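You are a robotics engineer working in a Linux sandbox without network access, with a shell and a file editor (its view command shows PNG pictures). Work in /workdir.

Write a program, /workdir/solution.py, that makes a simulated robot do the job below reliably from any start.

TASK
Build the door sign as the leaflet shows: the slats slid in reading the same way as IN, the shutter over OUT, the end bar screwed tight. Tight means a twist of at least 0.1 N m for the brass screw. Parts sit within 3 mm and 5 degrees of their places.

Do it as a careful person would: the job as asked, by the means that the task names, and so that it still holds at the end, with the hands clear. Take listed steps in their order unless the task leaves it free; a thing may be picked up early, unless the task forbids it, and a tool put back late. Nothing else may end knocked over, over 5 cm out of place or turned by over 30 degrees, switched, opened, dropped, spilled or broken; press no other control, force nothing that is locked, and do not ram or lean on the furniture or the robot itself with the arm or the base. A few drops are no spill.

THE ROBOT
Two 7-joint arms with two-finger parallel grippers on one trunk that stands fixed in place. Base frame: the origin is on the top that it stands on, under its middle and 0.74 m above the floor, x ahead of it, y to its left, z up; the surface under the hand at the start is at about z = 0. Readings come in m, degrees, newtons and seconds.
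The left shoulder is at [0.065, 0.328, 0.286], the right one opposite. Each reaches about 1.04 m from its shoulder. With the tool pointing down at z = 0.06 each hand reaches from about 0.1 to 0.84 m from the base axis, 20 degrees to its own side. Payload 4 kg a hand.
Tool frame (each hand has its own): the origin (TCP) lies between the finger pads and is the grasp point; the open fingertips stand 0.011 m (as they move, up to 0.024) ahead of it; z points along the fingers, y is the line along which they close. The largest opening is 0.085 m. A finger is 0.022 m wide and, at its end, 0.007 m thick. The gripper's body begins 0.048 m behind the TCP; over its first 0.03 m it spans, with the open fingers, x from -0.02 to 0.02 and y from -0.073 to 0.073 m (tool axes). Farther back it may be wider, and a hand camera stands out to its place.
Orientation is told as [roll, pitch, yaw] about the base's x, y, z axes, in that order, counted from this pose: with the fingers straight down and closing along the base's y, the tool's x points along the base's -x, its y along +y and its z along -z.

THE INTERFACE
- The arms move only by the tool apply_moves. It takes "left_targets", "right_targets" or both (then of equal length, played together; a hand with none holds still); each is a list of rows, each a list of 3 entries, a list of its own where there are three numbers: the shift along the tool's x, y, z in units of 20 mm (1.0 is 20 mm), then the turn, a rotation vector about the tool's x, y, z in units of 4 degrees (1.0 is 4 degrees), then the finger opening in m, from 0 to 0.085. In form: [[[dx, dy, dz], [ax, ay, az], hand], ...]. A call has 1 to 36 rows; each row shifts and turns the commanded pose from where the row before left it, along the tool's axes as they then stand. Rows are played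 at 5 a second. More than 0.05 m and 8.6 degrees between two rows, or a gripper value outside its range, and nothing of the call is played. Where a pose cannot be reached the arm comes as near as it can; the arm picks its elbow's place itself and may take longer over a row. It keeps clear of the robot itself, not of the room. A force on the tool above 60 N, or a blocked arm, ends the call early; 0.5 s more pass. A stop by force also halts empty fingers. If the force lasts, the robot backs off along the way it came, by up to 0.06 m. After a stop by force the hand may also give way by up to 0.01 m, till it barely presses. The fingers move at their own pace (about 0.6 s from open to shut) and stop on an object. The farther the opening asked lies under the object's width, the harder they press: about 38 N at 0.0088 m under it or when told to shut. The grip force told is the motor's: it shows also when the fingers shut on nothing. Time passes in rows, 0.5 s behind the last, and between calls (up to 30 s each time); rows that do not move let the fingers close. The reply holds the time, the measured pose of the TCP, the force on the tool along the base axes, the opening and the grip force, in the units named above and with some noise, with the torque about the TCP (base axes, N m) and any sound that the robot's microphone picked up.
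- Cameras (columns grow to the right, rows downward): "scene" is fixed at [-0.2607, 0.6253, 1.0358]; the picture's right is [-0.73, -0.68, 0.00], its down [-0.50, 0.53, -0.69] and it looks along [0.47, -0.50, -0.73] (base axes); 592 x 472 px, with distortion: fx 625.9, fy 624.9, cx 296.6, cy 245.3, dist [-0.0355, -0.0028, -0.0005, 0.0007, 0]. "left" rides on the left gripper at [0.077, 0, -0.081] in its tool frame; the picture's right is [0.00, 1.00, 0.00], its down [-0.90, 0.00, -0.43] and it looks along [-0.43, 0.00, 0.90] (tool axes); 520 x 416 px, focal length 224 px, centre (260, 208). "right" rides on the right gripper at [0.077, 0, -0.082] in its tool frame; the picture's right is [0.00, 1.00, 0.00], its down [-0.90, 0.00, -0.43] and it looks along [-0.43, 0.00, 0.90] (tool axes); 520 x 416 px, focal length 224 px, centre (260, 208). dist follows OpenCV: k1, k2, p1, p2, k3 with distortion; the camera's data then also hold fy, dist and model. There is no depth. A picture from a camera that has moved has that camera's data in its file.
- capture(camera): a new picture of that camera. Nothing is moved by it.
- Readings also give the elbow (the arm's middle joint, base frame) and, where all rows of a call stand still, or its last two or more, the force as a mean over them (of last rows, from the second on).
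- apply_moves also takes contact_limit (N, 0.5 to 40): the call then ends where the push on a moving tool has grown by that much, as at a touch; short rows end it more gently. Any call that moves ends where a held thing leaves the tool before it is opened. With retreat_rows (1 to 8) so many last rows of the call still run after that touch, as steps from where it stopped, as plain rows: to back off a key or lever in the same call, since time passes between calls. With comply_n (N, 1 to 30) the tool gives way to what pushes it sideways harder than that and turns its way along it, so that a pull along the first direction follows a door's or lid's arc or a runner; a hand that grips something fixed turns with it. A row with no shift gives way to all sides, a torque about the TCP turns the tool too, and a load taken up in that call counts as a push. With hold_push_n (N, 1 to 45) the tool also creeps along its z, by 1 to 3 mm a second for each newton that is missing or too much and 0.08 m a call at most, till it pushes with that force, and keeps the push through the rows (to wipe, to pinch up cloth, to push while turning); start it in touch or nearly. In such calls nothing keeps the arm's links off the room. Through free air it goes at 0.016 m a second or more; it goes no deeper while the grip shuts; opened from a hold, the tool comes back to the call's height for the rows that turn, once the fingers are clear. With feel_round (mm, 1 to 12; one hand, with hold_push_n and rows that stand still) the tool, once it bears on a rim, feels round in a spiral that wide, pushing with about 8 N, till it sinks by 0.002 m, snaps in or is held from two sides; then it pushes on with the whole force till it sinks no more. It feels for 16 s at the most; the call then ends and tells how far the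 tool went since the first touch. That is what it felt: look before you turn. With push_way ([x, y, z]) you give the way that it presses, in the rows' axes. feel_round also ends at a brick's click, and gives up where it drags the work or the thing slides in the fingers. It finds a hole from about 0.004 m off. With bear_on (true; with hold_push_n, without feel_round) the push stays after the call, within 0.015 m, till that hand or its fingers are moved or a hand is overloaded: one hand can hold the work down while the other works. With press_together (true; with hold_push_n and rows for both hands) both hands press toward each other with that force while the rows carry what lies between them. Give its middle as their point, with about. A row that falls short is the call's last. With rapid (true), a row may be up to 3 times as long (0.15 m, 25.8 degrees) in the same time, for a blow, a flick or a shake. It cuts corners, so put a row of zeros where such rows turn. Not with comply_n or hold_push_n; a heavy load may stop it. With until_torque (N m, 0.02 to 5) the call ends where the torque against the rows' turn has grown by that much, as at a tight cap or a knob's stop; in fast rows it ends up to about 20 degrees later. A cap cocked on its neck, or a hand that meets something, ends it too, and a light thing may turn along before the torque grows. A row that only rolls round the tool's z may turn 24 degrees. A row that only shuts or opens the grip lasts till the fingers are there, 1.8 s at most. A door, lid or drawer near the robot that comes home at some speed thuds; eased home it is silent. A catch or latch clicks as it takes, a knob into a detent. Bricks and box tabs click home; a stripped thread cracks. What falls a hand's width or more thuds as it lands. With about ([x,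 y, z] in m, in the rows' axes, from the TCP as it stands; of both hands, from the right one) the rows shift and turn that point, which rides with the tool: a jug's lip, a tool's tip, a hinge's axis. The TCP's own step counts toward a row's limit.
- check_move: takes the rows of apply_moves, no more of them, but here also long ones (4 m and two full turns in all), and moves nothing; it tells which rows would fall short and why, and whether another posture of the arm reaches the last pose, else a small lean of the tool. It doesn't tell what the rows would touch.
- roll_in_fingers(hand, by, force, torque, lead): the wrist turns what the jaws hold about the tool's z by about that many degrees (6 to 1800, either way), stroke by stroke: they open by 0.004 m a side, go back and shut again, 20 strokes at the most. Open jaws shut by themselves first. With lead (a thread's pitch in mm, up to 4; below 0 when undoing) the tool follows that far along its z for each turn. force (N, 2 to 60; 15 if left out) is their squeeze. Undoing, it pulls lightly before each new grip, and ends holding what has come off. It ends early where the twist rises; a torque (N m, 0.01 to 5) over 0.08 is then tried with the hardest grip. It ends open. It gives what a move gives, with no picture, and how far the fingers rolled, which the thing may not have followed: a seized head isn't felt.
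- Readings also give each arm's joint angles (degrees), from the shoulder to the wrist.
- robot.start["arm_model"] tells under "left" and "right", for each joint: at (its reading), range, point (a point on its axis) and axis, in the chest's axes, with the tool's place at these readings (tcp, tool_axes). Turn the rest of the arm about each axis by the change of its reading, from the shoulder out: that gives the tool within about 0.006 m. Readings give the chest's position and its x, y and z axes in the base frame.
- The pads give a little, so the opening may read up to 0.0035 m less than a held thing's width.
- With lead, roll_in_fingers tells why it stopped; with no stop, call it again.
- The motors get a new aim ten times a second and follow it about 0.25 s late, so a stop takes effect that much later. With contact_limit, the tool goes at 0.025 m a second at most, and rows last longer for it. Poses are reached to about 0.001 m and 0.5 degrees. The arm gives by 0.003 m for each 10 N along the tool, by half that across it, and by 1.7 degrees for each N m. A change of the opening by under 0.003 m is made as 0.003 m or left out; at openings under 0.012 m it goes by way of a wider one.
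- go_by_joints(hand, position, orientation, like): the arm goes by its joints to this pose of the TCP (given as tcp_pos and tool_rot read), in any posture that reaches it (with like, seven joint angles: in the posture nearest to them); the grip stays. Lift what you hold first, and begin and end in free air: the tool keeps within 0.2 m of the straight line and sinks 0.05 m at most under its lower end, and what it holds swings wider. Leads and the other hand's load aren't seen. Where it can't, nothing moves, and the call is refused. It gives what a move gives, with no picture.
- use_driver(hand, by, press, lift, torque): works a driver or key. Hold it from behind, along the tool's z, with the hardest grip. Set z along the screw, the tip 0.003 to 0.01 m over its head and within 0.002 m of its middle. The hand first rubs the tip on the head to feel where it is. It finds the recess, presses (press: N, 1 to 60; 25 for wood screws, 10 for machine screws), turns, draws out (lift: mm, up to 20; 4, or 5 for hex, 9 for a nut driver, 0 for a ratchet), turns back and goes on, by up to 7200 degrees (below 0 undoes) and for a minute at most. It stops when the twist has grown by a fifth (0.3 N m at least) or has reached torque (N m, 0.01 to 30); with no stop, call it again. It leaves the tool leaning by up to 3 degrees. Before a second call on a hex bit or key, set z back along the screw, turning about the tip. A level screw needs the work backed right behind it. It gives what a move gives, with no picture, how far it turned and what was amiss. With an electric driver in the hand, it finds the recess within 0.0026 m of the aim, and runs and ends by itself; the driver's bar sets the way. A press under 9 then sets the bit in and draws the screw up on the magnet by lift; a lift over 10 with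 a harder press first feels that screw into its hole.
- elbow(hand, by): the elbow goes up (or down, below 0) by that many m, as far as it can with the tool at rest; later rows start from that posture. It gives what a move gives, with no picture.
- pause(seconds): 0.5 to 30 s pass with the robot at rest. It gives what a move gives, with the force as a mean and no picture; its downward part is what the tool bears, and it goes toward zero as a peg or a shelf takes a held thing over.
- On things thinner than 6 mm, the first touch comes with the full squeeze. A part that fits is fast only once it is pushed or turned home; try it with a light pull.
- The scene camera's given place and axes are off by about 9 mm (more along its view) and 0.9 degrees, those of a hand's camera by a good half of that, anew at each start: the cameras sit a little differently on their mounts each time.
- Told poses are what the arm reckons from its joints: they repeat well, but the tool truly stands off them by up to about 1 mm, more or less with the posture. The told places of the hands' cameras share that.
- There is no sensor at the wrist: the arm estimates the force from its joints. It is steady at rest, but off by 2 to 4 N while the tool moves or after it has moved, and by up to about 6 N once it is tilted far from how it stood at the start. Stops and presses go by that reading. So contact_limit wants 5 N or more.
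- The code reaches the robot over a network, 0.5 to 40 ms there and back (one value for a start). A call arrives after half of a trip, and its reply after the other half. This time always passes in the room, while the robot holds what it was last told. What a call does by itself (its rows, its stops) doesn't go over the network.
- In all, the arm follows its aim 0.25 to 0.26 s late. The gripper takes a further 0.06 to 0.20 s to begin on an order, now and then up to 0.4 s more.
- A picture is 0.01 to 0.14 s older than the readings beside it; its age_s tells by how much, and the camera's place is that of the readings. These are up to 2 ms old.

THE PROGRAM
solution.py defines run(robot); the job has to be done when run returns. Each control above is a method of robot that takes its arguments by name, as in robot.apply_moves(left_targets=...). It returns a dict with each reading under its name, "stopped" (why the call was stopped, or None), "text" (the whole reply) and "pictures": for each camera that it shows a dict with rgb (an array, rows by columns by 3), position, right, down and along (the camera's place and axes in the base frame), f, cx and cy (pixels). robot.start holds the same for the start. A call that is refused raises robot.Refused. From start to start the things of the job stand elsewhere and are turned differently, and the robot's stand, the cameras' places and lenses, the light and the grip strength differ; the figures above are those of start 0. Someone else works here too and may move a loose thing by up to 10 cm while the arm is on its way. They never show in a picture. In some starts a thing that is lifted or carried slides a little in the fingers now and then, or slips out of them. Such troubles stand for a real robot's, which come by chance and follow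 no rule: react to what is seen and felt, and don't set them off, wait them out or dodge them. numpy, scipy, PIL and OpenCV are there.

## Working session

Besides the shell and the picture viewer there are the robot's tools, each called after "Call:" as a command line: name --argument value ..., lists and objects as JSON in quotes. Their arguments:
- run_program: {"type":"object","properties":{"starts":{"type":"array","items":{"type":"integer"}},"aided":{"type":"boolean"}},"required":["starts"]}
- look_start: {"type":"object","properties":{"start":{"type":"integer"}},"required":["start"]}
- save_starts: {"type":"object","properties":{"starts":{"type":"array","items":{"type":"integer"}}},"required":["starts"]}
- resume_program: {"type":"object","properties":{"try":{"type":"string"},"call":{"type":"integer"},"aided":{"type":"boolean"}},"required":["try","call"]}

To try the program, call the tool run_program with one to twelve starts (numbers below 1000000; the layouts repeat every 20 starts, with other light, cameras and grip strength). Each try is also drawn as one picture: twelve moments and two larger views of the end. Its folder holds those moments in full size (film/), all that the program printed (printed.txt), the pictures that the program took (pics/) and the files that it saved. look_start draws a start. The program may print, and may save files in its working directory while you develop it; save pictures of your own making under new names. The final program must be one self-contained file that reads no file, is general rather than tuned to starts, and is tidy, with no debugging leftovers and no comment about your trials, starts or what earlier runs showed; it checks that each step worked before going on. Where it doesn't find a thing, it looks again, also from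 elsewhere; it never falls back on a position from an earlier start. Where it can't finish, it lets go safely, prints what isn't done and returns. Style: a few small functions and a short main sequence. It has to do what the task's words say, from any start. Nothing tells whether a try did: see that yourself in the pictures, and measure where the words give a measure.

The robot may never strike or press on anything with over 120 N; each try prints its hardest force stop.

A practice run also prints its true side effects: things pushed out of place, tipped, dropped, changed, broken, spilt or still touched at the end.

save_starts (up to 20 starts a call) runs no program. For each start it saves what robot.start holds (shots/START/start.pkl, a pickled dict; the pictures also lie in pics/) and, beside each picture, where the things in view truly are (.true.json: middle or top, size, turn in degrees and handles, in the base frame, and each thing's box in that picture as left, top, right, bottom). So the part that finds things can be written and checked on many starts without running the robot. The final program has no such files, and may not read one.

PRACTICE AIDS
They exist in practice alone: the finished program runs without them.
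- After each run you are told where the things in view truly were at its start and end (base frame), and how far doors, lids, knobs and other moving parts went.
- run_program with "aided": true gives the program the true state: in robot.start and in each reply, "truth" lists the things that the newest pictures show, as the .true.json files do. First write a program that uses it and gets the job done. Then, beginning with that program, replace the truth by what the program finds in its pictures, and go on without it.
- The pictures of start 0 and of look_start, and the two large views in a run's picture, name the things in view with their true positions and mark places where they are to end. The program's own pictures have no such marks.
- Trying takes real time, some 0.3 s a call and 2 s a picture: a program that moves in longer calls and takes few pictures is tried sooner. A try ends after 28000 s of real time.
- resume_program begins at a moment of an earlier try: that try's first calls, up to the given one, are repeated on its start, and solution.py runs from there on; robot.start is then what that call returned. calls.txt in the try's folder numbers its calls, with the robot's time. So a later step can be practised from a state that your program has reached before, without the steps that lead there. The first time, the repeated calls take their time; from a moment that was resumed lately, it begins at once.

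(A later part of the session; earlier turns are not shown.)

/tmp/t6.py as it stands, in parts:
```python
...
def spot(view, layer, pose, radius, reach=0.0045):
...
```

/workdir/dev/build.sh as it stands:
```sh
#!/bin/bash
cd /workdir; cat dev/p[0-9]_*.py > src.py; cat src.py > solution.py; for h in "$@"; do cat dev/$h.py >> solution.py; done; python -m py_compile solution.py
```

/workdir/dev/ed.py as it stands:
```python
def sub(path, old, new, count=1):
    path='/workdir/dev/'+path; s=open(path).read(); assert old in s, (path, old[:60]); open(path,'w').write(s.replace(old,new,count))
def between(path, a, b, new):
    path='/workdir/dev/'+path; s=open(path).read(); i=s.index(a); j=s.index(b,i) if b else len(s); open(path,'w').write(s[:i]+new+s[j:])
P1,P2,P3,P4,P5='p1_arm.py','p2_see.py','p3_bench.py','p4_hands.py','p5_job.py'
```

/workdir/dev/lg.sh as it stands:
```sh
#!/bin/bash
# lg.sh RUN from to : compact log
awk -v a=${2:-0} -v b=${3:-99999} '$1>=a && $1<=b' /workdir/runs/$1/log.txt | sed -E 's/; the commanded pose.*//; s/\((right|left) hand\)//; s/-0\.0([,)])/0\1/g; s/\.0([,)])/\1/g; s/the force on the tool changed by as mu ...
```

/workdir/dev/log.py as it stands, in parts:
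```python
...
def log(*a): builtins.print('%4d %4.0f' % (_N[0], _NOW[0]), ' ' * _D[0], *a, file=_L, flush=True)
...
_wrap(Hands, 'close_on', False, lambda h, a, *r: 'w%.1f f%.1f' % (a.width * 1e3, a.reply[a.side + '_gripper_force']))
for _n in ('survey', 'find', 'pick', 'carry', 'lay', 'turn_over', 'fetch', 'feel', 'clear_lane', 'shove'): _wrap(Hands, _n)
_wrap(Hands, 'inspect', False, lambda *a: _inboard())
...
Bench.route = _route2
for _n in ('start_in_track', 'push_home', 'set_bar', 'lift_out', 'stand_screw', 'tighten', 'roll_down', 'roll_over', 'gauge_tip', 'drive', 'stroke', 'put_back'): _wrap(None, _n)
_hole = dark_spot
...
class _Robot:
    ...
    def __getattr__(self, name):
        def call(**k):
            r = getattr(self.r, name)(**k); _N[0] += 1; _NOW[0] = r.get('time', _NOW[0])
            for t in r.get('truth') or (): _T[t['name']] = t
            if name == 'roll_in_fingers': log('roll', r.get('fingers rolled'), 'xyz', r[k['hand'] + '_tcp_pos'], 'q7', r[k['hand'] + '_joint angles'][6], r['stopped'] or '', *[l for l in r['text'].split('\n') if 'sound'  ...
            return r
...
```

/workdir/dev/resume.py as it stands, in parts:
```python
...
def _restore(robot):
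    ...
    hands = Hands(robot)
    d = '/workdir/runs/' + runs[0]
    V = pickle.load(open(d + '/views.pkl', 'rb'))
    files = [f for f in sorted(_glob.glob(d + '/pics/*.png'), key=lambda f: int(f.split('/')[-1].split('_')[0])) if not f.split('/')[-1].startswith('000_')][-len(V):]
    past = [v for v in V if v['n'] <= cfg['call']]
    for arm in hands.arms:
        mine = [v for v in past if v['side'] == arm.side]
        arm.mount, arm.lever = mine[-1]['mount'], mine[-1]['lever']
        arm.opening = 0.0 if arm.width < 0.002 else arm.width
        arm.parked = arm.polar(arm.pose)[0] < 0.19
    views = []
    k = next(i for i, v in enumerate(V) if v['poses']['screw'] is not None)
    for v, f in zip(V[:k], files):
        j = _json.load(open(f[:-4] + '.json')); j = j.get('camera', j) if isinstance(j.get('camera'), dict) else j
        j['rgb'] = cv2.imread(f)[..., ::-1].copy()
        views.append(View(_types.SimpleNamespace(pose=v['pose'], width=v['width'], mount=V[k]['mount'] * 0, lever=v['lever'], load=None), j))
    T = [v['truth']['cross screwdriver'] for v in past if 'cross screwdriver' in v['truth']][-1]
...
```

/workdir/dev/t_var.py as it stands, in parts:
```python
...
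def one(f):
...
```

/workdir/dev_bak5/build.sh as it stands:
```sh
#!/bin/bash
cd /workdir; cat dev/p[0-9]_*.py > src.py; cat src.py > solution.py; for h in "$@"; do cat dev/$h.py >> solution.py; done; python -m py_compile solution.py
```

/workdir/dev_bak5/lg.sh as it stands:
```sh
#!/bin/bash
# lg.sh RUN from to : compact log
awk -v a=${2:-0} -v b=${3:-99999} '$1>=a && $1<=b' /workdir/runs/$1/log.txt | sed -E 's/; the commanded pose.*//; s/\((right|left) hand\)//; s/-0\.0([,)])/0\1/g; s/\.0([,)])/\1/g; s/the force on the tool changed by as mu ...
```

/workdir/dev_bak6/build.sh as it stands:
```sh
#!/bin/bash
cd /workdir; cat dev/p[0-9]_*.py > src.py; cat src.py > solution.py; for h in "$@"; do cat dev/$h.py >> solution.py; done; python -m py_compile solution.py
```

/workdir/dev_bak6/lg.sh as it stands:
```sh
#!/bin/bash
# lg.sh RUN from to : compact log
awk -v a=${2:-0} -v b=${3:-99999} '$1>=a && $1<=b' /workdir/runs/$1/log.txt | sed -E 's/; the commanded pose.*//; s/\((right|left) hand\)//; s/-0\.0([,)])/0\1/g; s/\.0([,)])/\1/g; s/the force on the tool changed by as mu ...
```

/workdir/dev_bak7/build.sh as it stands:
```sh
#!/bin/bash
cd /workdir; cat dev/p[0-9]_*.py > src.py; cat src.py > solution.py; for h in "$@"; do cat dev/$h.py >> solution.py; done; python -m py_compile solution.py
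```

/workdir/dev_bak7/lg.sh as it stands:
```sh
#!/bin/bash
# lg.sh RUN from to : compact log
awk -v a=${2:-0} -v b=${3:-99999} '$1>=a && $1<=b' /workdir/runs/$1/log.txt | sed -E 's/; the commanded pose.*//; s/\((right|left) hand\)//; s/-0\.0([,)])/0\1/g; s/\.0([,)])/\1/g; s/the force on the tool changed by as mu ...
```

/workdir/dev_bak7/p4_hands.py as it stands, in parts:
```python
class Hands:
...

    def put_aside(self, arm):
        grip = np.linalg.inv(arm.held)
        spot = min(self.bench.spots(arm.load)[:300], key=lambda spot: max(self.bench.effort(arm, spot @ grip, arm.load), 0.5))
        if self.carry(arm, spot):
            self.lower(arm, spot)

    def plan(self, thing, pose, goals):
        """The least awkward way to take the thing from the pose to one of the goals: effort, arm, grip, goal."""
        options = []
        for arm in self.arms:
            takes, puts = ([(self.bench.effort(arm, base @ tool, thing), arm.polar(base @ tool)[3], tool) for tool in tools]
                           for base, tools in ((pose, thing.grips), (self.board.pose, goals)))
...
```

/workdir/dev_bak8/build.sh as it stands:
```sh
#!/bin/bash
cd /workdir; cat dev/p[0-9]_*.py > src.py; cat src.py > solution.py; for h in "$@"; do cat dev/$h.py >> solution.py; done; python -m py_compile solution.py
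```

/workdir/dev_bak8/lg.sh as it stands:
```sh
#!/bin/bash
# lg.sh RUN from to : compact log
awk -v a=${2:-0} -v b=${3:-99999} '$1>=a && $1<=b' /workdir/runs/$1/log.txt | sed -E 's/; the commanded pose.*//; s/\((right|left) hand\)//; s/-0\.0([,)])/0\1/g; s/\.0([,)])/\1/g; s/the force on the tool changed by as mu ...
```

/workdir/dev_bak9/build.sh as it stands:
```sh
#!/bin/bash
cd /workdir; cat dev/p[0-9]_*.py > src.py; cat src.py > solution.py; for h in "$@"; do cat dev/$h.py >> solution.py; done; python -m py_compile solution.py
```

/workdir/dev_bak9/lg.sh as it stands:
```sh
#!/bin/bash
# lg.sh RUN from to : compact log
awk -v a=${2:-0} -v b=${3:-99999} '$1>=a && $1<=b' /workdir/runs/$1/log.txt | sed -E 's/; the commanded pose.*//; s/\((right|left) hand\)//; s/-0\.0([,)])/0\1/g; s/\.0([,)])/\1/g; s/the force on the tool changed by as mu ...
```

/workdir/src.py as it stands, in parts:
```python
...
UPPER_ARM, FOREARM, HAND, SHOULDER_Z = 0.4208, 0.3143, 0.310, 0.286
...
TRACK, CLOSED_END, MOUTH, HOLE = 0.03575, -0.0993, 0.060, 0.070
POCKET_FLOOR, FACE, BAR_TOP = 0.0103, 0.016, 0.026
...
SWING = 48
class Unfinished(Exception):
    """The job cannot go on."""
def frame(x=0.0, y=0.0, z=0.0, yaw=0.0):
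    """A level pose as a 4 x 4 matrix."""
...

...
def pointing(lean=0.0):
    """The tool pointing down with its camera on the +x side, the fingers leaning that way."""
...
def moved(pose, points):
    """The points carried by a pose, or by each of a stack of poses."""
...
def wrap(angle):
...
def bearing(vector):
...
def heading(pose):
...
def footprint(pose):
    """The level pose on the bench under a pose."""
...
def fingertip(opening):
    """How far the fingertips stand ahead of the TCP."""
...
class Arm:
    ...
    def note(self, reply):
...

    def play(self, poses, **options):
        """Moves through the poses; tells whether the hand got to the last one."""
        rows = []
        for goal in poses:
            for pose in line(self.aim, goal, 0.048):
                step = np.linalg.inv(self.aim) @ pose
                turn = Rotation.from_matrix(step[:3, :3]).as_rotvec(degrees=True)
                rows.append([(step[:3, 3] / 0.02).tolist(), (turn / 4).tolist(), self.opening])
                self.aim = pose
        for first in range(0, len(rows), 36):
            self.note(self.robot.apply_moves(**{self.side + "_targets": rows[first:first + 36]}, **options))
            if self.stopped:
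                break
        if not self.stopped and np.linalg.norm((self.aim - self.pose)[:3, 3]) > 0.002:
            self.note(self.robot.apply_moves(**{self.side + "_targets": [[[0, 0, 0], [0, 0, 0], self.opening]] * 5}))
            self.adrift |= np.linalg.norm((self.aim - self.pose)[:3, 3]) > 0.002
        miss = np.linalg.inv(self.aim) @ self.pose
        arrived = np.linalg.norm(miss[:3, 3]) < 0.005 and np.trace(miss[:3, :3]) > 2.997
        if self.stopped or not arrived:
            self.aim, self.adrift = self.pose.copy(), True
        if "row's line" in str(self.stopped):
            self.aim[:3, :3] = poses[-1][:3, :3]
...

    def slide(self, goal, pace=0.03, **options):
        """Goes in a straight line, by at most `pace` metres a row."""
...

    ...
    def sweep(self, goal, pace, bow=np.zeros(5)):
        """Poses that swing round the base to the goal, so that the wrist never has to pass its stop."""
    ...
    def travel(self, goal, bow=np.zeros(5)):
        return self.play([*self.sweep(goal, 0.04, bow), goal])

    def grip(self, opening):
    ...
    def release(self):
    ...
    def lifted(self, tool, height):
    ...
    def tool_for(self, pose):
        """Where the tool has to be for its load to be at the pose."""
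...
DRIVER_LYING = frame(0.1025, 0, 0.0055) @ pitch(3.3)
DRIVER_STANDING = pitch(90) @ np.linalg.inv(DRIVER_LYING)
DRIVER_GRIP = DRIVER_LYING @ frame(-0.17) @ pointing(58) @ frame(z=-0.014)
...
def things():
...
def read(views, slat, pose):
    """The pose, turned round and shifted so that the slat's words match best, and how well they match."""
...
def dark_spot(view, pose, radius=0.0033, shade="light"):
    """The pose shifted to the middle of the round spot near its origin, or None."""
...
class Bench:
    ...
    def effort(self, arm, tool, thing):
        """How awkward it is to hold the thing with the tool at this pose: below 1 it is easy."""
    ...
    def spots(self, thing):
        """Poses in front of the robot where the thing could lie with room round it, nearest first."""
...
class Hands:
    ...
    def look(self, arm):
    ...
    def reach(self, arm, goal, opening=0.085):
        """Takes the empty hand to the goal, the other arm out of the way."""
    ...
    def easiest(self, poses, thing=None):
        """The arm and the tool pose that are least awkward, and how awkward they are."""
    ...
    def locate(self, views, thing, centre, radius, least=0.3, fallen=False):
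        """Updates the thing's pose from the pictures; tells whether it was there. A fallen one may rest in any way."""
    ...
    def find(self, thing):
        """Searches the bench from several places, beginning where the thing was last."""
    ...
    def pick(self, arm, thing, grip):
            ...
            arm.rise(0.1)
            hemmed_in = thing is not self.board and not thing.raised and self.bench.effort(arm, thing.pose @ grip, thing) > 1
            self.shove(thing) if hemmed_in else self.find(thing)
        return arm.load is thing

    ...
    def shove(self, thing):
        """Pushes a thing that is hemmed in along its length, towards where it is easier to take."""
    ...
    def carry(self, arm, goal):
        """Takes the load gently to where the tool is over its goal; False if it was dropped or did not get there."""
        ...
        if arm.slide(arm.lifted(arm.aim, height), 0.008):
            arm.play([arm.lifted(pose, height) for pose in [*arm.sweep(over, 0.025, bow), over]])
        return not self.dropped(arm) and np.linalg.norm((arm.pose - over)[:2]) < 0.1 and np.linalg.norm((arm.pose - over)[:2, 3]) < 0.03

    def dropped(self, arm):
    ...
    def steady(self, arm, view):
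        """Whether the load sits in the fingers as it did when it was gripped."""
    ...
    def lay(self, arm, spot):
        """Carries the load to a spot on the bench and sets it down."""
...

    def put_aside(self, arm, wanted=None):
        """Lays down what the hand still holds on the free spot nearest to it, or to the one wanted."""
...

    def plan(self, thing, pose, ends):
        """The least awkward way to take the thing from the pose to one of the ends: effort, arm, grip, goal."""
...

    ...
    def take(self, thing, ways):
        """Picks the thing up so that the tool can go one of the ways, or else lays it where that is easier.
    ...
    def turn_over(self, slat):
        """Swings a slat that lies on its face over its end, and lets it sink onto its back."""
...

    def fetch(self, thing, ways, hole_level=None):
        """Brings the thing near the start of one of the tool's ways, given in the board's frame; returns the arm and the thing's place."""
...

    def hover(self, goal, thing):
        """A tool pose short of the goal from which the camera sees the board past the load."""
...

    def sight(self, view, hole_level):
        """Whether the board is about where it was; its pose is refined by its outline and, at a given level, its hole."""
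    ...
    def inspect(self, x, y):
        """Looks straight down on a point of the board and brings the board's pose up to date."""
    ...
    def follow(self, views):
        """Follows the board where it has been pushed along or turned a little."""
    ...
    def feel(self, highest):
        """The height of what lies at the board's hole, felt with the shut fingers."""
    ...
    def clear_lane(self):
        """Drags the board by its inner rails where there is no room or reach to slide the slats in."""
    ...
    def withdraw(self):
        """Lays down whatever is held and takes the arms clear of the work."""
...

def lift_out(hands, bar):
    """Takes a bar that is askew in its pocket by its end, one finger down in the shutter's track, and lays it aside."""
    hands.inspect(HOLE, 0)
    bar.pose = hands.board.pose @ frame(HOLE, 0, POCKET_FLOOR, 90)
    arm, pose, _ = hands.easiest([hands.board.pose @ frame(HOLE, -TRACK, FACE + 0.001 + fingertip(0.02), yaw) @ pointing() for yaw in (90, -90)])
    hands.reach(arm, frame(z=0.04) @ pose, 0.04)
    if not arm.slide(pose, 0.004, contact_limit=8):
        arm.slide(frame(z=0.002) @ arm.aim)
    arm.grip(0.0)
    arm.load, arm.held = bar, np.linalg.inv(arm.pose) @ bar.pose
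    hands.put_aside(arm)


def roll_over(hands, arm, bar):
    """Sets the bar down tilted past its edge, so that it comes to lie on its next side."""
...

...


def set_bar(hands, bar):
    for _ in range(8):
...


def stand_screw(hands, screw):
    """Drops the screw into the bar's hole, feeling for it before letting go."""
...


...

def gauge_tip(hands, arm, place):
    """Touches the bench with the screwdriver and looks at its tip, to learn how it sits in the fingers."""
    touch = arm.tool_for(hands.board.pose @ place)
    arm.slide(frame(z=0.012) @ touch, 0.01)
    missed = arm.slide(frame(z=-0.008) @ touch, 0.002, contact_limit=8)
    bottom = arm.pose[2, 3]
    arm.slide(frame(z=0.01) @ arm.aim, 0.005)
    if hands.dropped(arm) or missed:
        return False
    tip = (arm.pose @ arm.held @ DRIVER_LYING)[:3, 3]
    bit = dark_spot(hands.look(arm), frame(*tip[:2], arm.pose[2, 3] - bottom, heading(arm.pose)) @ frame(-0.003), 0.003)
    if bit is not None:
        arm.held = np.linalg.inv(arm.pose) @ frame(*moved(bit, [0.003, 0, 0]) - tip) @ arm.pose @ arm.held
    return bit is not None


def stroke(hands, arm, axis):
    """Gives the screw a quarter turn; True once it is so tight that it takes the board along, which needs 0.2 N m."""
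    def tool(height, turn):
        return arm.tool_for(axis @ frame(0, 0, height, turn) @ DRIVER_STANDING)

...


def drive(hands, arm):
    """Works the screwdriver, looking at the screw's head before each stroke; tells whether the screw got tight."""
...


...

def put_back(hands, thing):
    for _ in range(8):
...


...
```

Call:
resume_program --try "059_start2" --call 395 --aided true

```text
start 2: the program ran to its end; ended at 1001 s after 38 calls; force stops 0; side effects: door driver is still touched; picture: runs/061_start2/film.png
truly, at the start (base frame, m): door sign board middle [0.196, 0.098, 0.012], turned 43.0 degrees; name slat middle [0.377, -0.029, 0.006], turned -132.0 degrees; hours slat middle [0.328, 0.067, 0.006], turned -146.0 degrees; shutter middle [0.08, -0.117, 0.011], turned -76.0 degrees; end bar middle [0.204, -0.158, 0.008], turned -121.0 degrees; brass screw middle [0.008, -0.08, 0.004], turned 68.0 degrees; leaflet middle [0.425, -0.185, 0.133], turned -135.0 degrees; cross screwdriver middle [0.351, 0.273, 0.015], turned 121.0 degrees; letter c middle [0.525, 0.183, 0.008], turned -149.0 degrees; letter e middle [0.575, 0.245, 0.008], turned -129.0 degrees; screw holder middle [0.129, -0.179, 0.009], turned -135.0 degrees; letter i middle [0.637, 0.296, 0.008], turned -155.0 degrees; letter a middle [0.688, 0.358, 0.008], turned -125.0 degrees; insulating tape middle [0.757, 0.106, 0.01], turned 45.0 degrees
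truly, at the end (base frame, m): door sign board middle [0.13, 0.139, 0.012], turned -7.0 degrees; name slat middle [0.114, 0.177, 0.022], turned -7.0 degrees; hours slat middle [0.11, 0.142, 0.022], turned -7.0 degrees; shutter middle [0.066, 0.111, 0.027], turned 173.0 degrees; end bar middle [0.199, 0.13, 0.018], turned 173.0 degrees; brass screw middle [0.199, 0.13, 0.017], turned -36.0 degrees; cross screwdriver middle [0.211, 0.12, 0.181], turned -54.0 degrees; screw holder middle [0.129, -0.179, 0.009], turned -135.0 degrees; leaflet middle [0.425, -0.185, 0.133], turned -135.0 degrees; letter c middle [0.525, 0.183, 0.008], turned -149.0 degrees
```

```bash
cd /workdir; cut -c1-220 runs/061_start2/log.txt
```

```text
 395    0  start (214.2,118.1,210.2,-52.2 p-33) err [0.0, 0.0, 0.0] [52, 23, 2, 107, -44, 51, -74] planar [51, 23, 0, 107, -43, 50, -75] side -1 w33.1 None
 397  953  jump (214.4,117.7,260.0,-52.2 p-33) err [0.2, -0.4, -0.2] [53, 19, 3, 102, -40, 58, -81] planar [51, 19, 0, 102, -39, 57, -82] side -0 w33.1 None
 403  959  mean err [-0.15, -0.15, 0.07]
 404  962  elbow -0.02 (214.1,118.1,260.0,-52.2 p-33) err [-0.1, 0.0, -0.2] [88, 24, 53, 104, -56, 72, -67] planar [51, 19, 0, 102, -39, 57, -82] side 103 w33.1 None
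 405  964  elbow 0.2 (214.4,117.8,260.3,-52.2 p-32) err [0.2, -0.3, 0.1] [68, 19, 23, 103, -46, 62, -76] planar [51, 19, 0, 102, -39, 57, -82] side 35 w33.1 None
 406  965  elbow -0.02 (214.3,118.0,260.0,-52.2 p-33) err [0.1, -0.1, -0.2] [88, 24, 52, 104, -55, 72, -67] planar [51, 19, 0, 102, -39, 57, -82] side 101 w33.1 None
 407  967  elbow 0.2 (214.4,118.0,260.2,-52.1 p-33) err [0.2, -0.1, 0.0] [69, 20, 24, 103, -46, 62, -75] planar [51, 19, 0, 102, -38, 57, -82] side 38 w33.1 None
 413  974  mean err [-0.07, -0.33, -0.02]
 414  975  elbow -0.02 (213.9,117.8,259.7,-52.2 p-33) err [-0.3, -0.3, -0.5] [88, 24, 52, 104, -56, 72, -67] planar [51, 19, 0, 102, -39, 57, -82] side 102 w33.1 None
 415  977  elbow 0.2 (214.2,118.0,260.2,-52.1 p-33) err [0.0, -0.1, 0.0] [68, 19, 23, 103, -46, 62, -75] planar [51, 19, 0, 102, -39, 57, -82] side 37 w33.1 None
 416  979  elbow -0.02 (213.9,118.1,260.0,-52.2 p-33) err [-0.3, 0.0, -0.2] [89, 25, 53, 104, -56, 72, -67] planar [51, 19, 0, 102, -39, 57, -82] side 105 w33.1 None
 417  981  elbow 0.2 (214.1,118.0,260.2,-52.1 p-33) err [-0.1, -0.1, 0.0] [69, 20, 24, 103, -46, 62, -75] planar [51, 19, 0, 102, -39, 57, -82] side 38 w33.1 None
 423  987  mean err [-0.07, 0.03, 0.15]
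 424  989  elbow -0.02 (213.9,117.8,260.0,-52.2 p-33) err [-0.3, -0.3, -0.2] [88, 24, 52, 104, -56, 72, -67] planar [51, 19, 0, 102, -39, 57, -82] side 101 w33.1 None
 425  991  elbow 0.2 (214.2,117.7,260.3,-52.2 p-32) err [0.0, -0.4, 0.1] [68, 19, 23, 103, -46, 62, -75] planar [51, 19, 0, 102, -39, 57, -82] side 37 w33.1 None
 426  993  elbow -0.02 (213.9,117.8,260.0,-52.2 p-33) err [-0.3, -0.3, -0.2] [89, 25, 53, 104, -56, 72, -67] planar [51, 19, 0, 102, -39, 57, -82] side 104 w33.1 None
 427  994  elbow 0.2 (214.1,117.8,260.2,-52.1 p-33) err [-0.1, -0.3, 0.0] [69, 20, 24, 103, -46, 62, -75] planar [51, 19, 0, 102, -38, 57, -82] side 38 w33.1 None
 433 1001  mean err [-0.12, -0.18, 0.15]
 433 1001  END na(-20.5,35.8,22.0,-0.0) ho(-20.2,0.5,22.0,-0.0) sh(-60.1,-35.6,27.0,180.0) en(69.6,-0.5,18.0,-90.0) sc(69.6,-0.5,17.0,-29.0) sc(82.7,-9.0,181.0,-47.0)
```

```bash
cd /workdir/dev; python3 - <<'E'
from ed import *
sub(P1,'''    def play(self, poses, **options):
        """Moves through the poses; tells whether the hand got to the last one."""
''','''    def play(self, poses, free=False, **options):
        """Moves through the poses, in free air with an eye on the elbow; tells whether the hand got to the last one."""
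''')
sub(P1,'''        for first in range(0, len(rows), 36):
            self.note(self.robot.apply_moves(**{self.side + "_targets": rows[first:first + 36]}, **options))
            if self.stopped:
                break
''','''        while rows:
            part, rows = (rows[:7], rows[7:]) if free and len(rows) > 9 else (rows[:36], rows[36:])
            self.note(self.robot.apply_moves(**{self.side + "_targets": part}, **options))
            if free and not self.stopped:
                self.raise_elbow()
            if self.stopped:
                break
''')
sub(P1,'''    def slide(self, goal, pace=0.03''','''    def raise_elbow(self):
        """Brings the elbow back up if it has swung far out to the side, where a wall may be."""
        elbow, wrist = self.reply[self.side + "_elbow"][:2] - self.base, moved(self.pose, [0, 0, -HAND])[:2] - self.base
        if np.linalg.norm(elbow) > 0.25 and abs(wrap(bearing(elbow) - bearing(wrist))) > 20:
            with suppress(self.robot.Refused):
                self.note(self.robot.elbow(hand=self.side, by=0.2))

    def slide(self, goal, pace=0.03''')
sub(P1,"return self.play([*self.sweep(goal, 0.04, bow), goal])","return self.play([*self.sweep(goal, 0.04, bow), goal], free=True)")
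sub(P4,"for pose in [*arm.sweep(over, 0.025, bow), over]])","for pose in [*arm.sweep(over, 0.025, bow), over]], free=True)")
sub(P4,'''            hemmed_in = thing is not self.board and not thing.raised and self.bench.effort(arm, thing.pose @ grip, thing) > 1
            self.shove(thing) if hemmed_in else self.find(thing)
''','''            if thing is self.board or thing.raised or self.bench.effort(arm, thing.pose @ grip, thing) < 1:
                self.find(thing)
            else:
                self.shove(thing)
''')
between(P4,"    def put_aside(","    def plan(",'''    def put_aside(self, arm):
        """Lays down what the hand still holds on the nearest free spot."""
        thing = arm.load
        for _ in range(3):
            if arm.load:
                thing.pose = footprint(arm.pose @ arm.held)
                self.lay(arm, min(self.bench.spots(thing)[:800], key=lambda spot: max(self.bench.effort(arm, arm.tool_for(spot), thing), 0.5)))
        if arm.load:
            raise Unfinished("the " + thing.name + " cannot be laid down")

''')
between(P4,"    def fetch(","    def hover(",'''    def bring(self, thing, ways, hole_level=None):
        """Tries to bring the thing near the start of one of the tool's ways, given in the board's frame.

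        Returns the arm, which is empty if that failed, and the thing's place on the board.
        """
        arm, goal, place = self.take(thing, self.board.pose @ np.array(ways))
        place = np.linalg.inv(self.board.pose) @ place
        if arm.load and self.carry(arm, self.hover(goal, thing)):
            view = self.look(arm)
            if not self.sight(view, hole_level):
                self.locate([view], self.board, self.board.pose[:2, 3], 0.13, 0.15)
                self.put_aside(arm)
                self.inspect(HOLE, 0)
                self.clear_lane()
            elif self.steady(arm, view):
                return arm, place
        self.put_aside(arm)
        return arm, place

    def fetch(self, thing, ways, hole_level=None):
        for _ in range(24):
            if thing.face_down:
                self.turn_over(thing)
            else:
                arm, place = self.bring(thing, ways, hole_level)
                if arm.load:
                    return arm, place
        raise Unfinished("the " + thing.name + " could not be brought to the board")

''')
between(P5,"def lift_out(","def roll_over(",'''def lift_out(hands, bar):
    """Takes a bar that lies wrongly in its pocket by its end, one finger down in the shutter's track, and lays it aside."""
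    bar.pose = hands.board.pose @ frame(HOLE, 0, POCKET_FLOOR, 90)
    arm, pose, _ = hands.easiest([hands.board.pose @ frame(HOLE, -TRACK, FACE + 0.001 + fingertip(0.02), yaw) @ pointing() for yaw in (90, -90)])
    hands.reach(arm, frame(z=0.04) @ pose, 0.04)
    if not arm.slide(pose, 0.004, contact_limit=8):
        arm.slide(frame(z=0.002) @ arm.aim)
    arm.grip(0.0)
    arm.load, arm.held = bar, np.linalg.inv(arm.pose) @ bar.pose
    hands.put_aside(arm)


''')
between(P5,"def set_bar(","def stand_screw(",'''def lower_bar(hands, bar):
    """Lowers the bar into the mouth of its pocket and lets go, or else lays it aside again."""
    arm, place = hands.bring(bar, [[frame(HOLE, 0, FACE - 0.0003, 90) @ grip] for grip in bar.grips], POCKET_FLOOR)
    if arm.load and dark_spot(arm.reference, arm.reference.tool @ arm.held @ frame(z=bar.top)) is None:
        roll_over(hands, arm, bar)
    if arm.load:
        goal = arm.tool_for(hands.board.pose @ place)
        arm.slide(frame(z=0.014) @ goal, 0.01)
        error = (goal - frame(z=-0.014) @ arm.pose)[:3, 3]
        arm.slide(frame(*error[:2] * 0.7) @ goal, 0.002, contact_limit=6)
        if not hands.dropped(arm) and np.linalg.norm((arm.pose - goal)[:2, 3]) < 0.0015 and arm.pose[2, 3] < goal[2, 3] + 0.003:
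            bar.pose = arm.pose @ arm.held
            arm.release()
        hands.put_aside(arm)


def set_bar(hands, bar):
    for _ in range(30):
        local = np.linalg.inv(hands.board.pose @ frame(HOLE)) @ bar.pose
        if abs(local[0, 3]) > 0.008 or abs(local[1, 3]) > 0.02 or abs(local[0, 0]) > 0.2:
            lower_bar(hands, bar)
            continue
        hole = dark_spot(hands.inspect(HOLE, 0), hands.board.pose @ frame(HOLE, 0, BAR_TOP))
        if hole is not None and abs(hands.feel(0.04) - BAR_TOP) < 0.0015:
            bar.fitted, bar.pose = True, None
            return
        lift_out(hands, bar)
    raise Unfinished("the end bar is not in its pocket")


''')
between(P5,"def gauge_tip(","def stroke(",'''def gauge_tip(hands, arm, place):
    """Touches the bench with the screwdriver and looks at its tip, to learn how it now sits in the fingers."""
    touch = arm.tool_for(hands.board.pose @ place)
    arm.slide(frame(z=0.042) @ touch)
    arm.slide(frame(z=0.014) @ touch, 0.01)
    missed = arm.slide(frame(z=-0.008) @ touch, 0.002, contact_limit=8)
    bottom = arm.pose[2, 3]
    arm.slide(frame(z=0.01) @ arm.aim, 0.005)
    if hands.dropped(arm) or missed:
        return False
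    tip = arm.pose @ arm.held @ DRIVER_LYING
    bit = dark_spot(hands.look(arm), frame(*tip[:2, 3], arm.pose[2, 3] - bottom, heading(arm.pose)) @ frame(-0.003), 0.003)
    if bit is not None:
        seen = bit @ frame(0.003)
        seen[:3, :3] = Rotation.align_vectors([(seen - arm.pose)[:3, 3]], [(tip - arm.pose)[:3, 3]])[0].as_matrix() @ tip[:3, :3]
        arm.held = np.linalg.inv(arm.pose) @ seen @ np.linalg.inv(DRIVER_LYING)
    return bit is not None


''')
between(P5,"def drive(","def put_back(",'''def drive(hands, arm, place):
    """Works the screwdriver, looking at its tip and at the screw's head before each stroke; tells whether the screw got tight."""
    for _ in range(8):
        if not gauge_tip(hands, arm, place):
            break
        axis = frame(*moved(hands.board.pose, [HOLE, 0, 0]), heading(arm.aim) - SWING)
        arm.slide(arm.lifted(arm.aim, 0.042), 0.01)
        arm.slide(arm.tool_for(axis @ frame(0, 0, 0.042, SWING) @ frame(0, 0.015) @ DRIVER_STANDING), 0.02)
        view = hands.look(arm)
        head = dark_spot(view, axis @ frame(z=0.028), 0.0052, "cold light")
        if hands.dropped(arm) or head is None or not hands.follow([view]):
            break
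        if stroke(hands, arm, head @ frame(z=-0.028)):
            return True
    return False


def tighten(hands, driver):
    ways = [[frame(0.14, 0.02, 0, yaw + SWING), *(frame(HOLE, 0, 0.03, yaw + turn) for turn in range(-SWING, SWING + 1, 16))]
            for yaw in range(0, 360, 15)]
    for _ in range(6):
        arm, place = hands.fetch(driver, np.array(ways) @ DRIVER_STANDING @ DRIVER_GRIP)
        tight = drive(hands, arm, place)
        if arm.load and not hands.dropped(arm):
            hands.lay(arm, driver.pose)
            hands.put_aside(arm)
        hands.inspect(HOLE, 0)
        if tight and abs(hands.feel(0.037) - 0.03) < 0.0015:
            return
    raise Unfinished("the screw does not get tight")


''')
sub('log.py',"'set_bar', 'lift_out'","'set_bar', 'lower_bar', 'lift_out'")
sub('log.py',"'turn_over', 'fetch',","'turn_over', 'bring',")
sub('log.py',"            if name == 'roll_in_fingers'","            if name == 'elbow': log('elbow', k['hand'], np.round(r[k['hand'] + '_joint angles']).astype(int).tolist(), r['stopped'] or '')\n            if name == 'roll_in_fingers'")
E
grep -n "settled" log.py | cut -c1-200; cd ..; dev/build.sh log; python3 -c "import src"; grep -n "def stroke" -A22 src.py
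```

```text
93:    if _N[0] - n0 > -(-len(poses) // 36) and r: log('settled', _s((arm.pose - arm.aim)[:3, 3] * 1e3), np.round(arm.reply[arm.side + '_joint angles']).astype(int).tolist())
1318:def stroke(hands, arm, axis):
1319-    """Gives the screw a quarter turn; True once it is so tight that it takes the board along, which needs 0.2 N m."""
1320-    def tool(height, turn):
1321-        return arm.tool_for(axis @ frame(0, 0, height, turn) @ DRIVER_STANDING)
1322-
1323-    before, tight = heading(hands.board.pose), False
1324-    arm.slide(tool(0.037, SWING), 0.005)
1325-    arm.slide(tool(0.024, SWING), 0.001, contact_limit=8)
1326-    height = max((arm.pose @ arm.held @ DRIVER_LYING)[2, 3] - 0.0028, 0.0245)
1327-    for turn in range(SWING - 8, -SWING - 1, -8):
1328-        arm.play([tool(height, turn + 4), tool(height, turn)])
1329-        if arm.stopped or not hands.follow([hands.look(arm)]):
1330-            break
1331-        tight = wrap(before - heading(hands.board.pose)) > 6 or arm.reply[arm.side + "_moment"][2] > 0.55
1332-        if tight:
1333-            break
1334-    arm.play([tool(height + 0.001, turn + 3), tool(height + 0.003, turn + 5)])
1335-    arm.slide(tool(0.042, turn + 5), 0.003)
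1336-    return tight
1337-
1338-
1339-def drive(hands, arm, place):
1340-    """Works the screwdriver, looking at its tip and at the screw's head before each stroke; tells whether the screw got tight."""
```

```bash
cd /workdir/dev; python3 - <<'E'
from ed import *
s=open('log.py').read()
import re
s='\n'.join(l for l in s.split('\n') if "log('settled'" not in l)
open('log.py','w').write(s)
E
cd ..; W=200 dev/lg.sh 059_start0 150 420 | grep -E "set_bar|end bar|touch|!" | head -30
cat > dev/resume.json <<'E'
{"runs":["059_start4"],"call":312,"fitted":["name slat","hours slat","shutter","end bar","screw"]}
E
cat > dev/x1.py <<'E'
def trial(hands):
    driver = hands.things[6]
    tighten(hands, driver)
    put_back(hands, driver)
    hands.withdraw()
E
dev/build.sh log resume x1
```

```text
174 342 touch r [-0.3, 0, 3.8] tip 7.1 w24.9
202 390 set_bar end bar
202 390 fetch end bar [[(70,0,51.9,-90)],[(70,0,51.9,90)]] 0.0103
202 390 pick R end bar (0,0,36.2,0)
204 394 locate [v204] end bar [0.478, -0.025] 0.13 OK (477.8,-24.2,0,96.4) true(-0.9,-0.1,8,0.6) tilt0
204 394 confirm v204 end bar OK s0.92 (477.8,-24.2,0,96.4) true(-0.8,-0.1,8,0.6) tilt0
207 398 confirm v207 end bar OK s0.92 (477.4,-23.6,0,96.3) true(-1.4,-0.5,8,0.7) tilt0
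212 405 confirm v212 end bar OK s0.72 (476.9,-23.7,0,96.3) true(-1.3,0.1,8,0.7) tilt0
212 405 close_on R end bar (0,0,36.2,0) OK w16.8 f37.7
219 420 ! r wanted (208.7,17.4,100,-178.7) at (207.9,18.2,51,-178.4) w0.0 stopped in row 1 : the held thing left the tool
219 420 find end bar
230 437 locate [v224,v227,v230] end bar [0.208, 0.018] 0.25 0.22 True OK (216.2,18.2,10.9,-178.7) true(5.2,0.1,7.1,0.7) tilt0
230 437 fetch end bar [[(70,0,51.9,-90)],[(70,0,51.9,90)]] 0.0103
230 437 shift end bar [800] -> [0.3023,L,(0,0,33.2,0),(328.8,28,0,-90)] 
230 437 pick L end bar (0,0,33.2,0)
238 463 confirm v238 end bar OK s0.83 (209.3,18.5,10.9,-178.3) true(-1.6,0.6,7.1,0.3) tilt0
240 465 confirm v240 end bar OK s0.82 (209,18.5,10.9,-178.3) true(-1.9,0.5,7.1,0.3) tilt0
241 468 touch l [-0.7, -0.4, 6.0] tip 26.7 w31.3
244 471 close_on L end bar (0,0,33.2,0) NO w30.7 f0.1
245 473 find end bar
255 488 locate [v249,v252,v255] end bar [0.209, 0.018] 0.25 0.22 True OK (217,19.2,14.2,-177.6 p-2) true(5.9,0.9,4,-0.4 p2) tilt0
255 488 shift end bar [800] -> [0.0724,L,(0,0,33.2,0),(328.1,28.8,0,-90)] 
255 488 pick L end bar (0,0,33.2,0)
257 497 confirm v257 end bar OK s0.81 (208.6,18.3,14,-178.3 p-2) true(-2.5,0.3,4,0.3 p2) tilt0
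259 499 confirm v259 end bar OK s0.81 (208.2,18.3,14,-178.3 p-2) true(-2.9,0.3,4,0.2 p2) tilt0
260 502 touch l [-0.6, -0.9, 3.1] tip 26.8 w31.3
263 506 close_on L end bar (0,0,33.2,0) NO w30.7 f0.0
264 508 find end bar
274 522 locate [v268,v271,v274] end bar [0.208, 0.018] 0.25 0.22 True OK (215.7,18.7,9.7,-178.3) true(4.7,0.6,8.3,0.3) tilt0
274 522 shift end bar [800] -> [0.07234,L,(0,0,33.2,0),(327.9,28.8,0,-90)] 
```

Call:
resume_program --try "059_start4" --call 312 --aided true

```text
start 4: the program ran to its end; ended at 782 s after 1 calls; force stops 0; side effects: none; picture: runs/062_start4/film.png
truly, at the start (base frame, m): door sign board middle [0.248, 0.118, 0.012], turned -105.0 degrees; name slat middle [0.471, 0.143, 0.006], turned -94.0 degrees; hours slat middle [0.38, 0.18, 0.006], turned -87.0 degrees; shutter middle [0.264, -0.073, 0.011], turned 113.0 degrees; end bar middle [0.365, -0.112, 0.008], turned -177.0 degrees; brass screw middle [0.352, -0.223, 0.004], turned 44.0 degrees; letter c middle [0.441, 0.401, 0.008], turned -104.0 degrees; screw holder middle [0.418, -0.135, 0.009], turned -90.0 degrees; letter e middle [0.433, 0.48, 0.008], turned -84.0 degrees; leaflet middle [0.626, 0.01, 0.133], turned -91.0 degrees; letter i middle [0.441, 0.56, 0.008], turned -110.0 degrees; insulating tape middle [0.66, 0.51, 0.01], turned 90.0 degrees; cross screwdriver middle [0.234, 0.342, 0.015], turned -144.0 degrees; letter a middle [0.433, 0.64, 0.008], turned -80.0 degrees; steel parts dish middle [0.64, 0.68, 0.021], turned 90.0 degrees
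truly, at the end (base frame, m): door sign board middle [0.194, 0.149, 0.012], turned -102.0 degrees; name slat middle [0.233, 0.161, 0.022], turned -102.0 degrees; hours slat middle [0.198, 0.169, 0.022], turned -102.0 degrees; shutter middle [0.171, 0.215, 0.027], turned 78.0 degrees; end bar middle [0.179, 0.081, 0.018], turned -102.0 degrees; brass screw middle [0.179, 0.081, 0.017], turned -27.0 degrees; cross screwdriver middle [0.234, 0.342, 0.015], turned -144.0 degrees; screw holder middle [0.418, -0.135, 0.009], turned -90.0 degrees
```

```bash
cd /workdir; cat > dev/st.sh <<'E'
#!/bin/bash
# st.sh RUN from to : stroke log
W=260 /workdir/dev/lg.sh $1 ${2:-0} ${3:-9999} | grep -v -E "confirm|route|posture|steady|locate" | sed -E 's/follow \[v[0-9]+\] OK //; s/true\([^)]*\) standing tilt[0-9]+//; s/true\([^)]*\) tilt[0-9]+//' | awk '/screw -?[0-9]+ z/ {printf "%s/%s ", $(NF-3), $NF; nl=1; next} {if(nl) print ""; nl=0; print}' | cut -c1-200
E
chmod +x dev/st.sh; dev/st.sh 062_start4
```

```text
312 0 tighten screwdriver
312 0 bring screwdriver None
312 0 shift screwdriver [800] -> [1.58,R,(-55.6,0,26.7,180.0 p20),(222.6,328.9,0,150)] 
312 0 pick R screwdriver (-55.6,0,26.7,180.0 p20)
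312 0 Traceback (most recent call last):
312 0 END na(-19.8,35.7,22,0) ho(-20.4,-0.2,22,0) sh(-59.8,-36.2,27,180) en(69.6,-0.5,18,90) sc(69.6,-0.5,17,75)
```

```bash
cd /workdir; cat runs/062_start4/log.txt | cut -c1-200
```

```text
 312    0  tighten  screwdriver
 312    0   bring  screwdriver  None
 312    0    shift  screwdriver [800]  -> [1.58,R,(-55.6,-0.0,26.7,180.0 p20),(222.6,328.9,0.0,150.0)] 
 312    0    pick  R screwdriver (-55.6,-0.0,26.7,180.0 p20)
 312    0  Traceback (most recent call last):
  File "solution.py", line 1563, in run
    try: trial(hands)
         ~~~~~^^^^^^^
  File "solution.py", line 1568, in trial
    tighten(hands, driver)
    ~~~~~~~^^^^^^^^^^^^^^^
  File "solution.py", line 1436, in g
    try: r = f(*a, **k)
             ~^^^^^^^^^
  File "solution.py", line 1360, in tighten
    arm, place = hands.fetch(driver, np.array(ways) @ DRIVER_STANDING @ DRIVER_GRIP)
                 ~~~~~~~~~~~^^^^^^^^^^^^^^^^^^^^^^^^^^^^^^^^^^^^^^^^^^^^^^^^^^^^^^^^
  File "solution.py", line 1027, in fetch
    arm, place = self.bring(thing, ways, hole_level)
                 ~~~~~~~~~~^^^^^^^^^^^^^^^^^^^^^^^^^
  File "solution.py", line 1436, in g
    try: r = f(*a, **k)
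             ~^^^^^^^^^
  File "solution.py", line 1008, in bring
    arm, goal, place = self.take(thing, self.board.pose @ np.array(ways))
                       ~~~~~~~~~^^^^^^^^^^^^^^^^^^^^^^^^^^^^^^^^^^^^^^^^^
  File "solution.py", line 985, in take
    if self.pick(arm, thing, grip):
       ~~~~~~~~~^^^^^^^^^^^^^^^^^^
  File "solution.py", line 1436, in g
    try: r = f(*a, **k)
             ~^^^^^^^^^
  File "solution.py", line 856, in pick
    if self.approach(arm, thing, grip) and not self.close_on(arm, thing, grip):
       ~~~~~~~~~~~~~^^^^^^^^^^^^^^^^^^
  File "solution.py", line 848, in approach
    if self.reach(arm, frame(z=0.085) @ expected @ grip, 0.06):
       ~~~~~~~~~~^^^^^^^^^^^^^^^^^^^^^^^^^^^^^^^^^^^^^^^^^^^^^
  File "solution.py", line 732, in reach
    other.park()
    ~~~~~~~~~~^^
  File "solution.py", line 247, in park
    self.travel(self.at(0.28, azimuth, 0.22, 90 * self.sign))
    ~~~~~~~~~~~^^^^^^^^^^^^^^^^^^^^^^^^^^^^^^^^^^^^^^^^^^^^^^
  File "solution.py", line 188, in travel
    return self.play([*self.sweep(goal, 0.04, bow), goal], free=True)
           ~~~~~~~~~^^^^^^^^^^^^^^^^^^^^^^^^^^^^^^^^^^^^^^^^^^^^^^^^^
  File "solution.py", line 1497, in _play2
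    n0 = _N[0]; r = _play(arm, poses, **k)
                    ~~~~~^^^^^^^^^^^^^^^^^
  File "solution.py", line 138, in play
    self.note(self.robot.apply_moves(**{self.side + "_targets": part}, **options))
              ~~~~~~~~~~~~~~~~~~~~~~^^^^^^^^^^^^^^^^^^^^^^^^^^^^^^^^^^^^^^^^^^^^^
  File "solution.py", line 1507, in call
    r = getattr(self.r, name)(**k); _N[0] += 1; _NOW[0] = r.get('time', _NOW[0])
           ~~~~~~~~~~~~^^
Refused: 0.0852 is not a number from 0 to 0.085

 312    0  END na(-19.8,35.7,22.0,-0.0) ho(-20.4,-0.2,22.0,-0.0) sh(-59.8,-36.2,27.0,180.0) en(69.6,-0.5,18.0,90.0) sc(69.6,-0.5,17.0,75.0)
```

```bash
cd /workdir; sed -i 's/else arm.width$/else min(arm.width, 0.085)/' dev/resume.py; dev/build.sh log resume x1
```

```text
(no output)
```

Call:
resume_program --try "059_start4" --call 312 --aided true

```text
start 4: the program ran to its end; ended at 1084 s after 229 calls; force stops 0; side effects: none; picture: runs/063_start4/film.png
truly, at the start (base frame, m): door sign board middle [0.248, 0.118, 0.012], turned -105.0 degrees; name slat middle [0.471, 0.143, 0.006], turned -94.0 degrees; hours slat middle [0.38, 0.18, 0.006], turned -87.0 degrees; shutter middle [0.264, -0.073, 0.011], turned 113.0 degrees; end bar middle [0.365, -0.112, 0.008], turned -177.0 degrees; brass screw middle [0.352, -0.223, 0.004], turned 44.0 degrees; letter c middle [0.441, 0.401, 0.008], turned -104.0 degrees; screw holder middle [0.418, -0.135, 0.009], turned -90.0 degrees; letter e middle [0.433, 0.48, 0.008], turned -84.0 degrees; leaflet middle [0.626, 0.01, 0.133], turned -91.0 degrees; letter i middle [0.441, 0.56, 0.008], turned -110.0 degrees; insulating tape middle [0.66, 0.51, 0.01], turned 90.0 degrees; cross screwdriver middle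 [0.234, 0.342, 0.015], turned -144.0 degrees; letter a middle [0.433, 0.64, 0.008], turned -80.0 degrees; steel parts dish middle [0.64, 0.68, 0.021], turned 90.0 degrees
truly, at the end (base frame, m): door sign board middle [0.202, 0.147, 0.012], turned -108.0 degrees; name slat middle [0.242, 0.155, 0.022], turned -108.0 degrees; hours slat middle [0.208, 0.166, 0.022], turned -108.0 degrees; shutter middle [0.186, 0.215, 0.027], turned 72.0 degrees; end bar middle [0.18, 0.081, 0.018], turned -108.0 degrees; brass screw middle [0.18, 0.081, 0.017], turned 180.0 degrees; cross screwdriver middle [0.234, 0.339, 0.015], turned -145.0 degrees; name board middle [0.298, 0.68, 0.013], turned -90.0 degrees; letter e middle [0.433, 0.48, 0.008], turned -84.0 degrees; letter i middle [0.441, 0.56, 0.008], turned -110.0 degrees; letter a middle [0.433, 0.64, 0.008], turned -80.0 degrees
```

```bash
cd /workdir; dev/st.sh 063_start4
```

```text
312 0 tighten screwdriver
312 0 bring screwdriver None
312 0 shift screwdriver [800] -> [1.58,R,(-55.6,0,26.7,180.0 p20),(222.6,328.9,0,150)] 
312 0 pick R screwdriver (-55.6,0,26.7,180.0 p20)
318 793 elbow left [-36, -17, 30, 136, 10, 59, -106] 
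333 814 close_on R screwdriver (-55.6,0,26.7,180.0 p20) OK w33.7 f20.8
333 814 pick OK 
333 814 lay R (222.6,328.9,0,150)
333 814 carry R (270.8,301.1,27,-30.0 p20)
336 819 carry OK 
340 824 bring -> [R,(130.1,-26.8,209.2,-102.0 p52)] 
340 824 bring screwdriver None
340 824 pick R screwdriver (-78.6,0,23.4,0.0 p55)
344 836 elbow right [38, 52, -22, 89, -61, 16, 102] 
351 842 close_on R screwdriver (-78.6,0,23.4,0.0 p55) OK w33.7 f20.8
351 842 pick OK 
351 842 carry R (178.9,-4.5,181.9,96.3 p-32)
357 854 carry OK 
358 854 bring -> [R,(150.8,23.5,102,-162.0 p-87)] 
358 854 drive R (150.8,23.5,102,-162.0 p-87)
358 854 gauge_tip R (150.8,23.5,102,-162.0 p-87)
361 859 touch r [0.2, 0.8, 8.2] tip 159.1 w33.2
363 860 hole v363 [-2.789, 0.046]
363 860 gauge_tip OK 
366 863 hole v366 [0.4, 0.534]
75/42 
366 863 stroke R (178.7,80.6,0,48)
368 869 touch r [-0.3, -0.2, 3.9] tip 187.1 w33.2
75/28 75/28 75/28 79/27 71/27 63/27 55/27 47/27 39/27 31/27 23/27 15/27 
405 905 stroke NO 
405 905 gauge_tip R (150.8,23.5,102,-162.0 p-87)
408 912 touch r [0.5, 0.1, 8.0] tip 159.2 w33.2
410 914 hole v410 [-2.267, -0.553]
410 914 gauge_tip OK 
413 916 hole v413 [1.131, -2.523]
19/42 
413 916 stroke R (179.9,79.1,0,48)
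415 922 touch r [-1, 1, 2.9] tip 186.2 w33.2
13/26 5/26 -3/26 -11/26 -19/26 -27/26 -30/26 -34/26 -42/26 -50/26 -57/26 -65/26 
453 960 stroke NO 
453 960 gauge_tip R (150.8,23.5,102,-162.0 p-87)
456 967 touch r [0.4, -0.2, 7.9] tip 159.2 w32.5
458 968 hole v458 [-2.669, -0.187]
458 968 gauge_tip OK 
461 972 hole v461 [1.193, -1.65]
-65/42 
461 972 stroke R (179.4,79.7,0,48)
463 977 touch r [-0.1, 1.3, 2.9] tip 186.2 w32.5
-70/26 -72/26 
471 985 stroke OK 
471 985 drive OK 
471 985 lay R (222.6,329.2,0,149.3)
471 985 carry R (290.8,288.7,23.1,149.5 p57)
478 998 carry OK 
489 1012 s0.84 (201.5,146.3,0,-108.3) 
489 1012 inspect 0.07 0 -> v489 na(-20,35.6,22,0) ho(-19.9,-0.2,22,0) sh(-59.7,-36.2,27,180) en(69.6,-0.5,18,90) sc(69.6,-0.5,17,-72)
489 1012 feel 0.037
491 1016 elbow right [83, 29, 13, 114, -10, 38, -44] 
494 1021 touch r [-0.2, -0.1, 7.7] tip 29.7 w0.0
495 1022 feel -> 0.02968 
495 1022 put_back screwdriver
495 1022 shift screwdriver [(235,341.2,0,-144.5)] -> [0.3068,R,(-55.6,0,26.7,180.0 p20),(235,341.2,0,-144.5)] 
495 1022 pick R screwdriver (-55.6,0,26.7,180.0 p20)
504 1032 close_on R screwdriver (-55.6,0,26.7,180.0 p20) OK w33.2 f21.1
504 1032 pick OK 
504 1032 lay R (235,341.2,0,-144.5)
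504 1032 carry R (280.3,373.6,26.7,35.5 p20)
505 1034 ! r wanted (268.2,297.3,66.1,-32.1 p20) at (267.9,297.4,63.5,-32.3 p20) w0.0 stopped in row 5 : the held thing left the tool
506 1035 find screwdriver
517 1048 follow [v511,v514,v517] OK s0.93 (201.1,147.2,0,-108.4) 
517 1048 carry NO 
517 1048 shift screwdriver [(235,341.2,0,-144.5)] -> [0.3999,R,(-55.6,0,26.7,180.0 p20),(235,341.2,0,-144.5)] 
517 1048 pick R screwdriver (-55.6,0,26.7,180.0 p20)
524 1056 close_on R screwdriver (-55.6,0,26.7,180.0 p20) OK w33.7 f21.1
524 1056 pick OK 
524 1056 lay R (235,341.2,0,-144.5)
524 1056 carry R (280.2,373.5,26.8,35.5 p20)
527 1062 carry OK 
531 1067 shift screwdriver [(235,341.2,0,-144.5)] -> [0.2028,R,(-40.6,0,26.7,180.0 p20),(235,341.2,0,-144.5)] 
541 1084 elbow right [-62, -14, 22, 135, 6, 58, -100] 
541 1084 END na(-20,35.6,22,0) ho(-19.9,-0.2,22,0) sh(-59.7,-36.2,27,180) en(69.6,-0.5,18,90) sc(69.6,-0.5,17,-72)
```

```bash
cd /workdir; dev/build.sh log; cp -r dev dev_bak10
```

```text
(no output)
```

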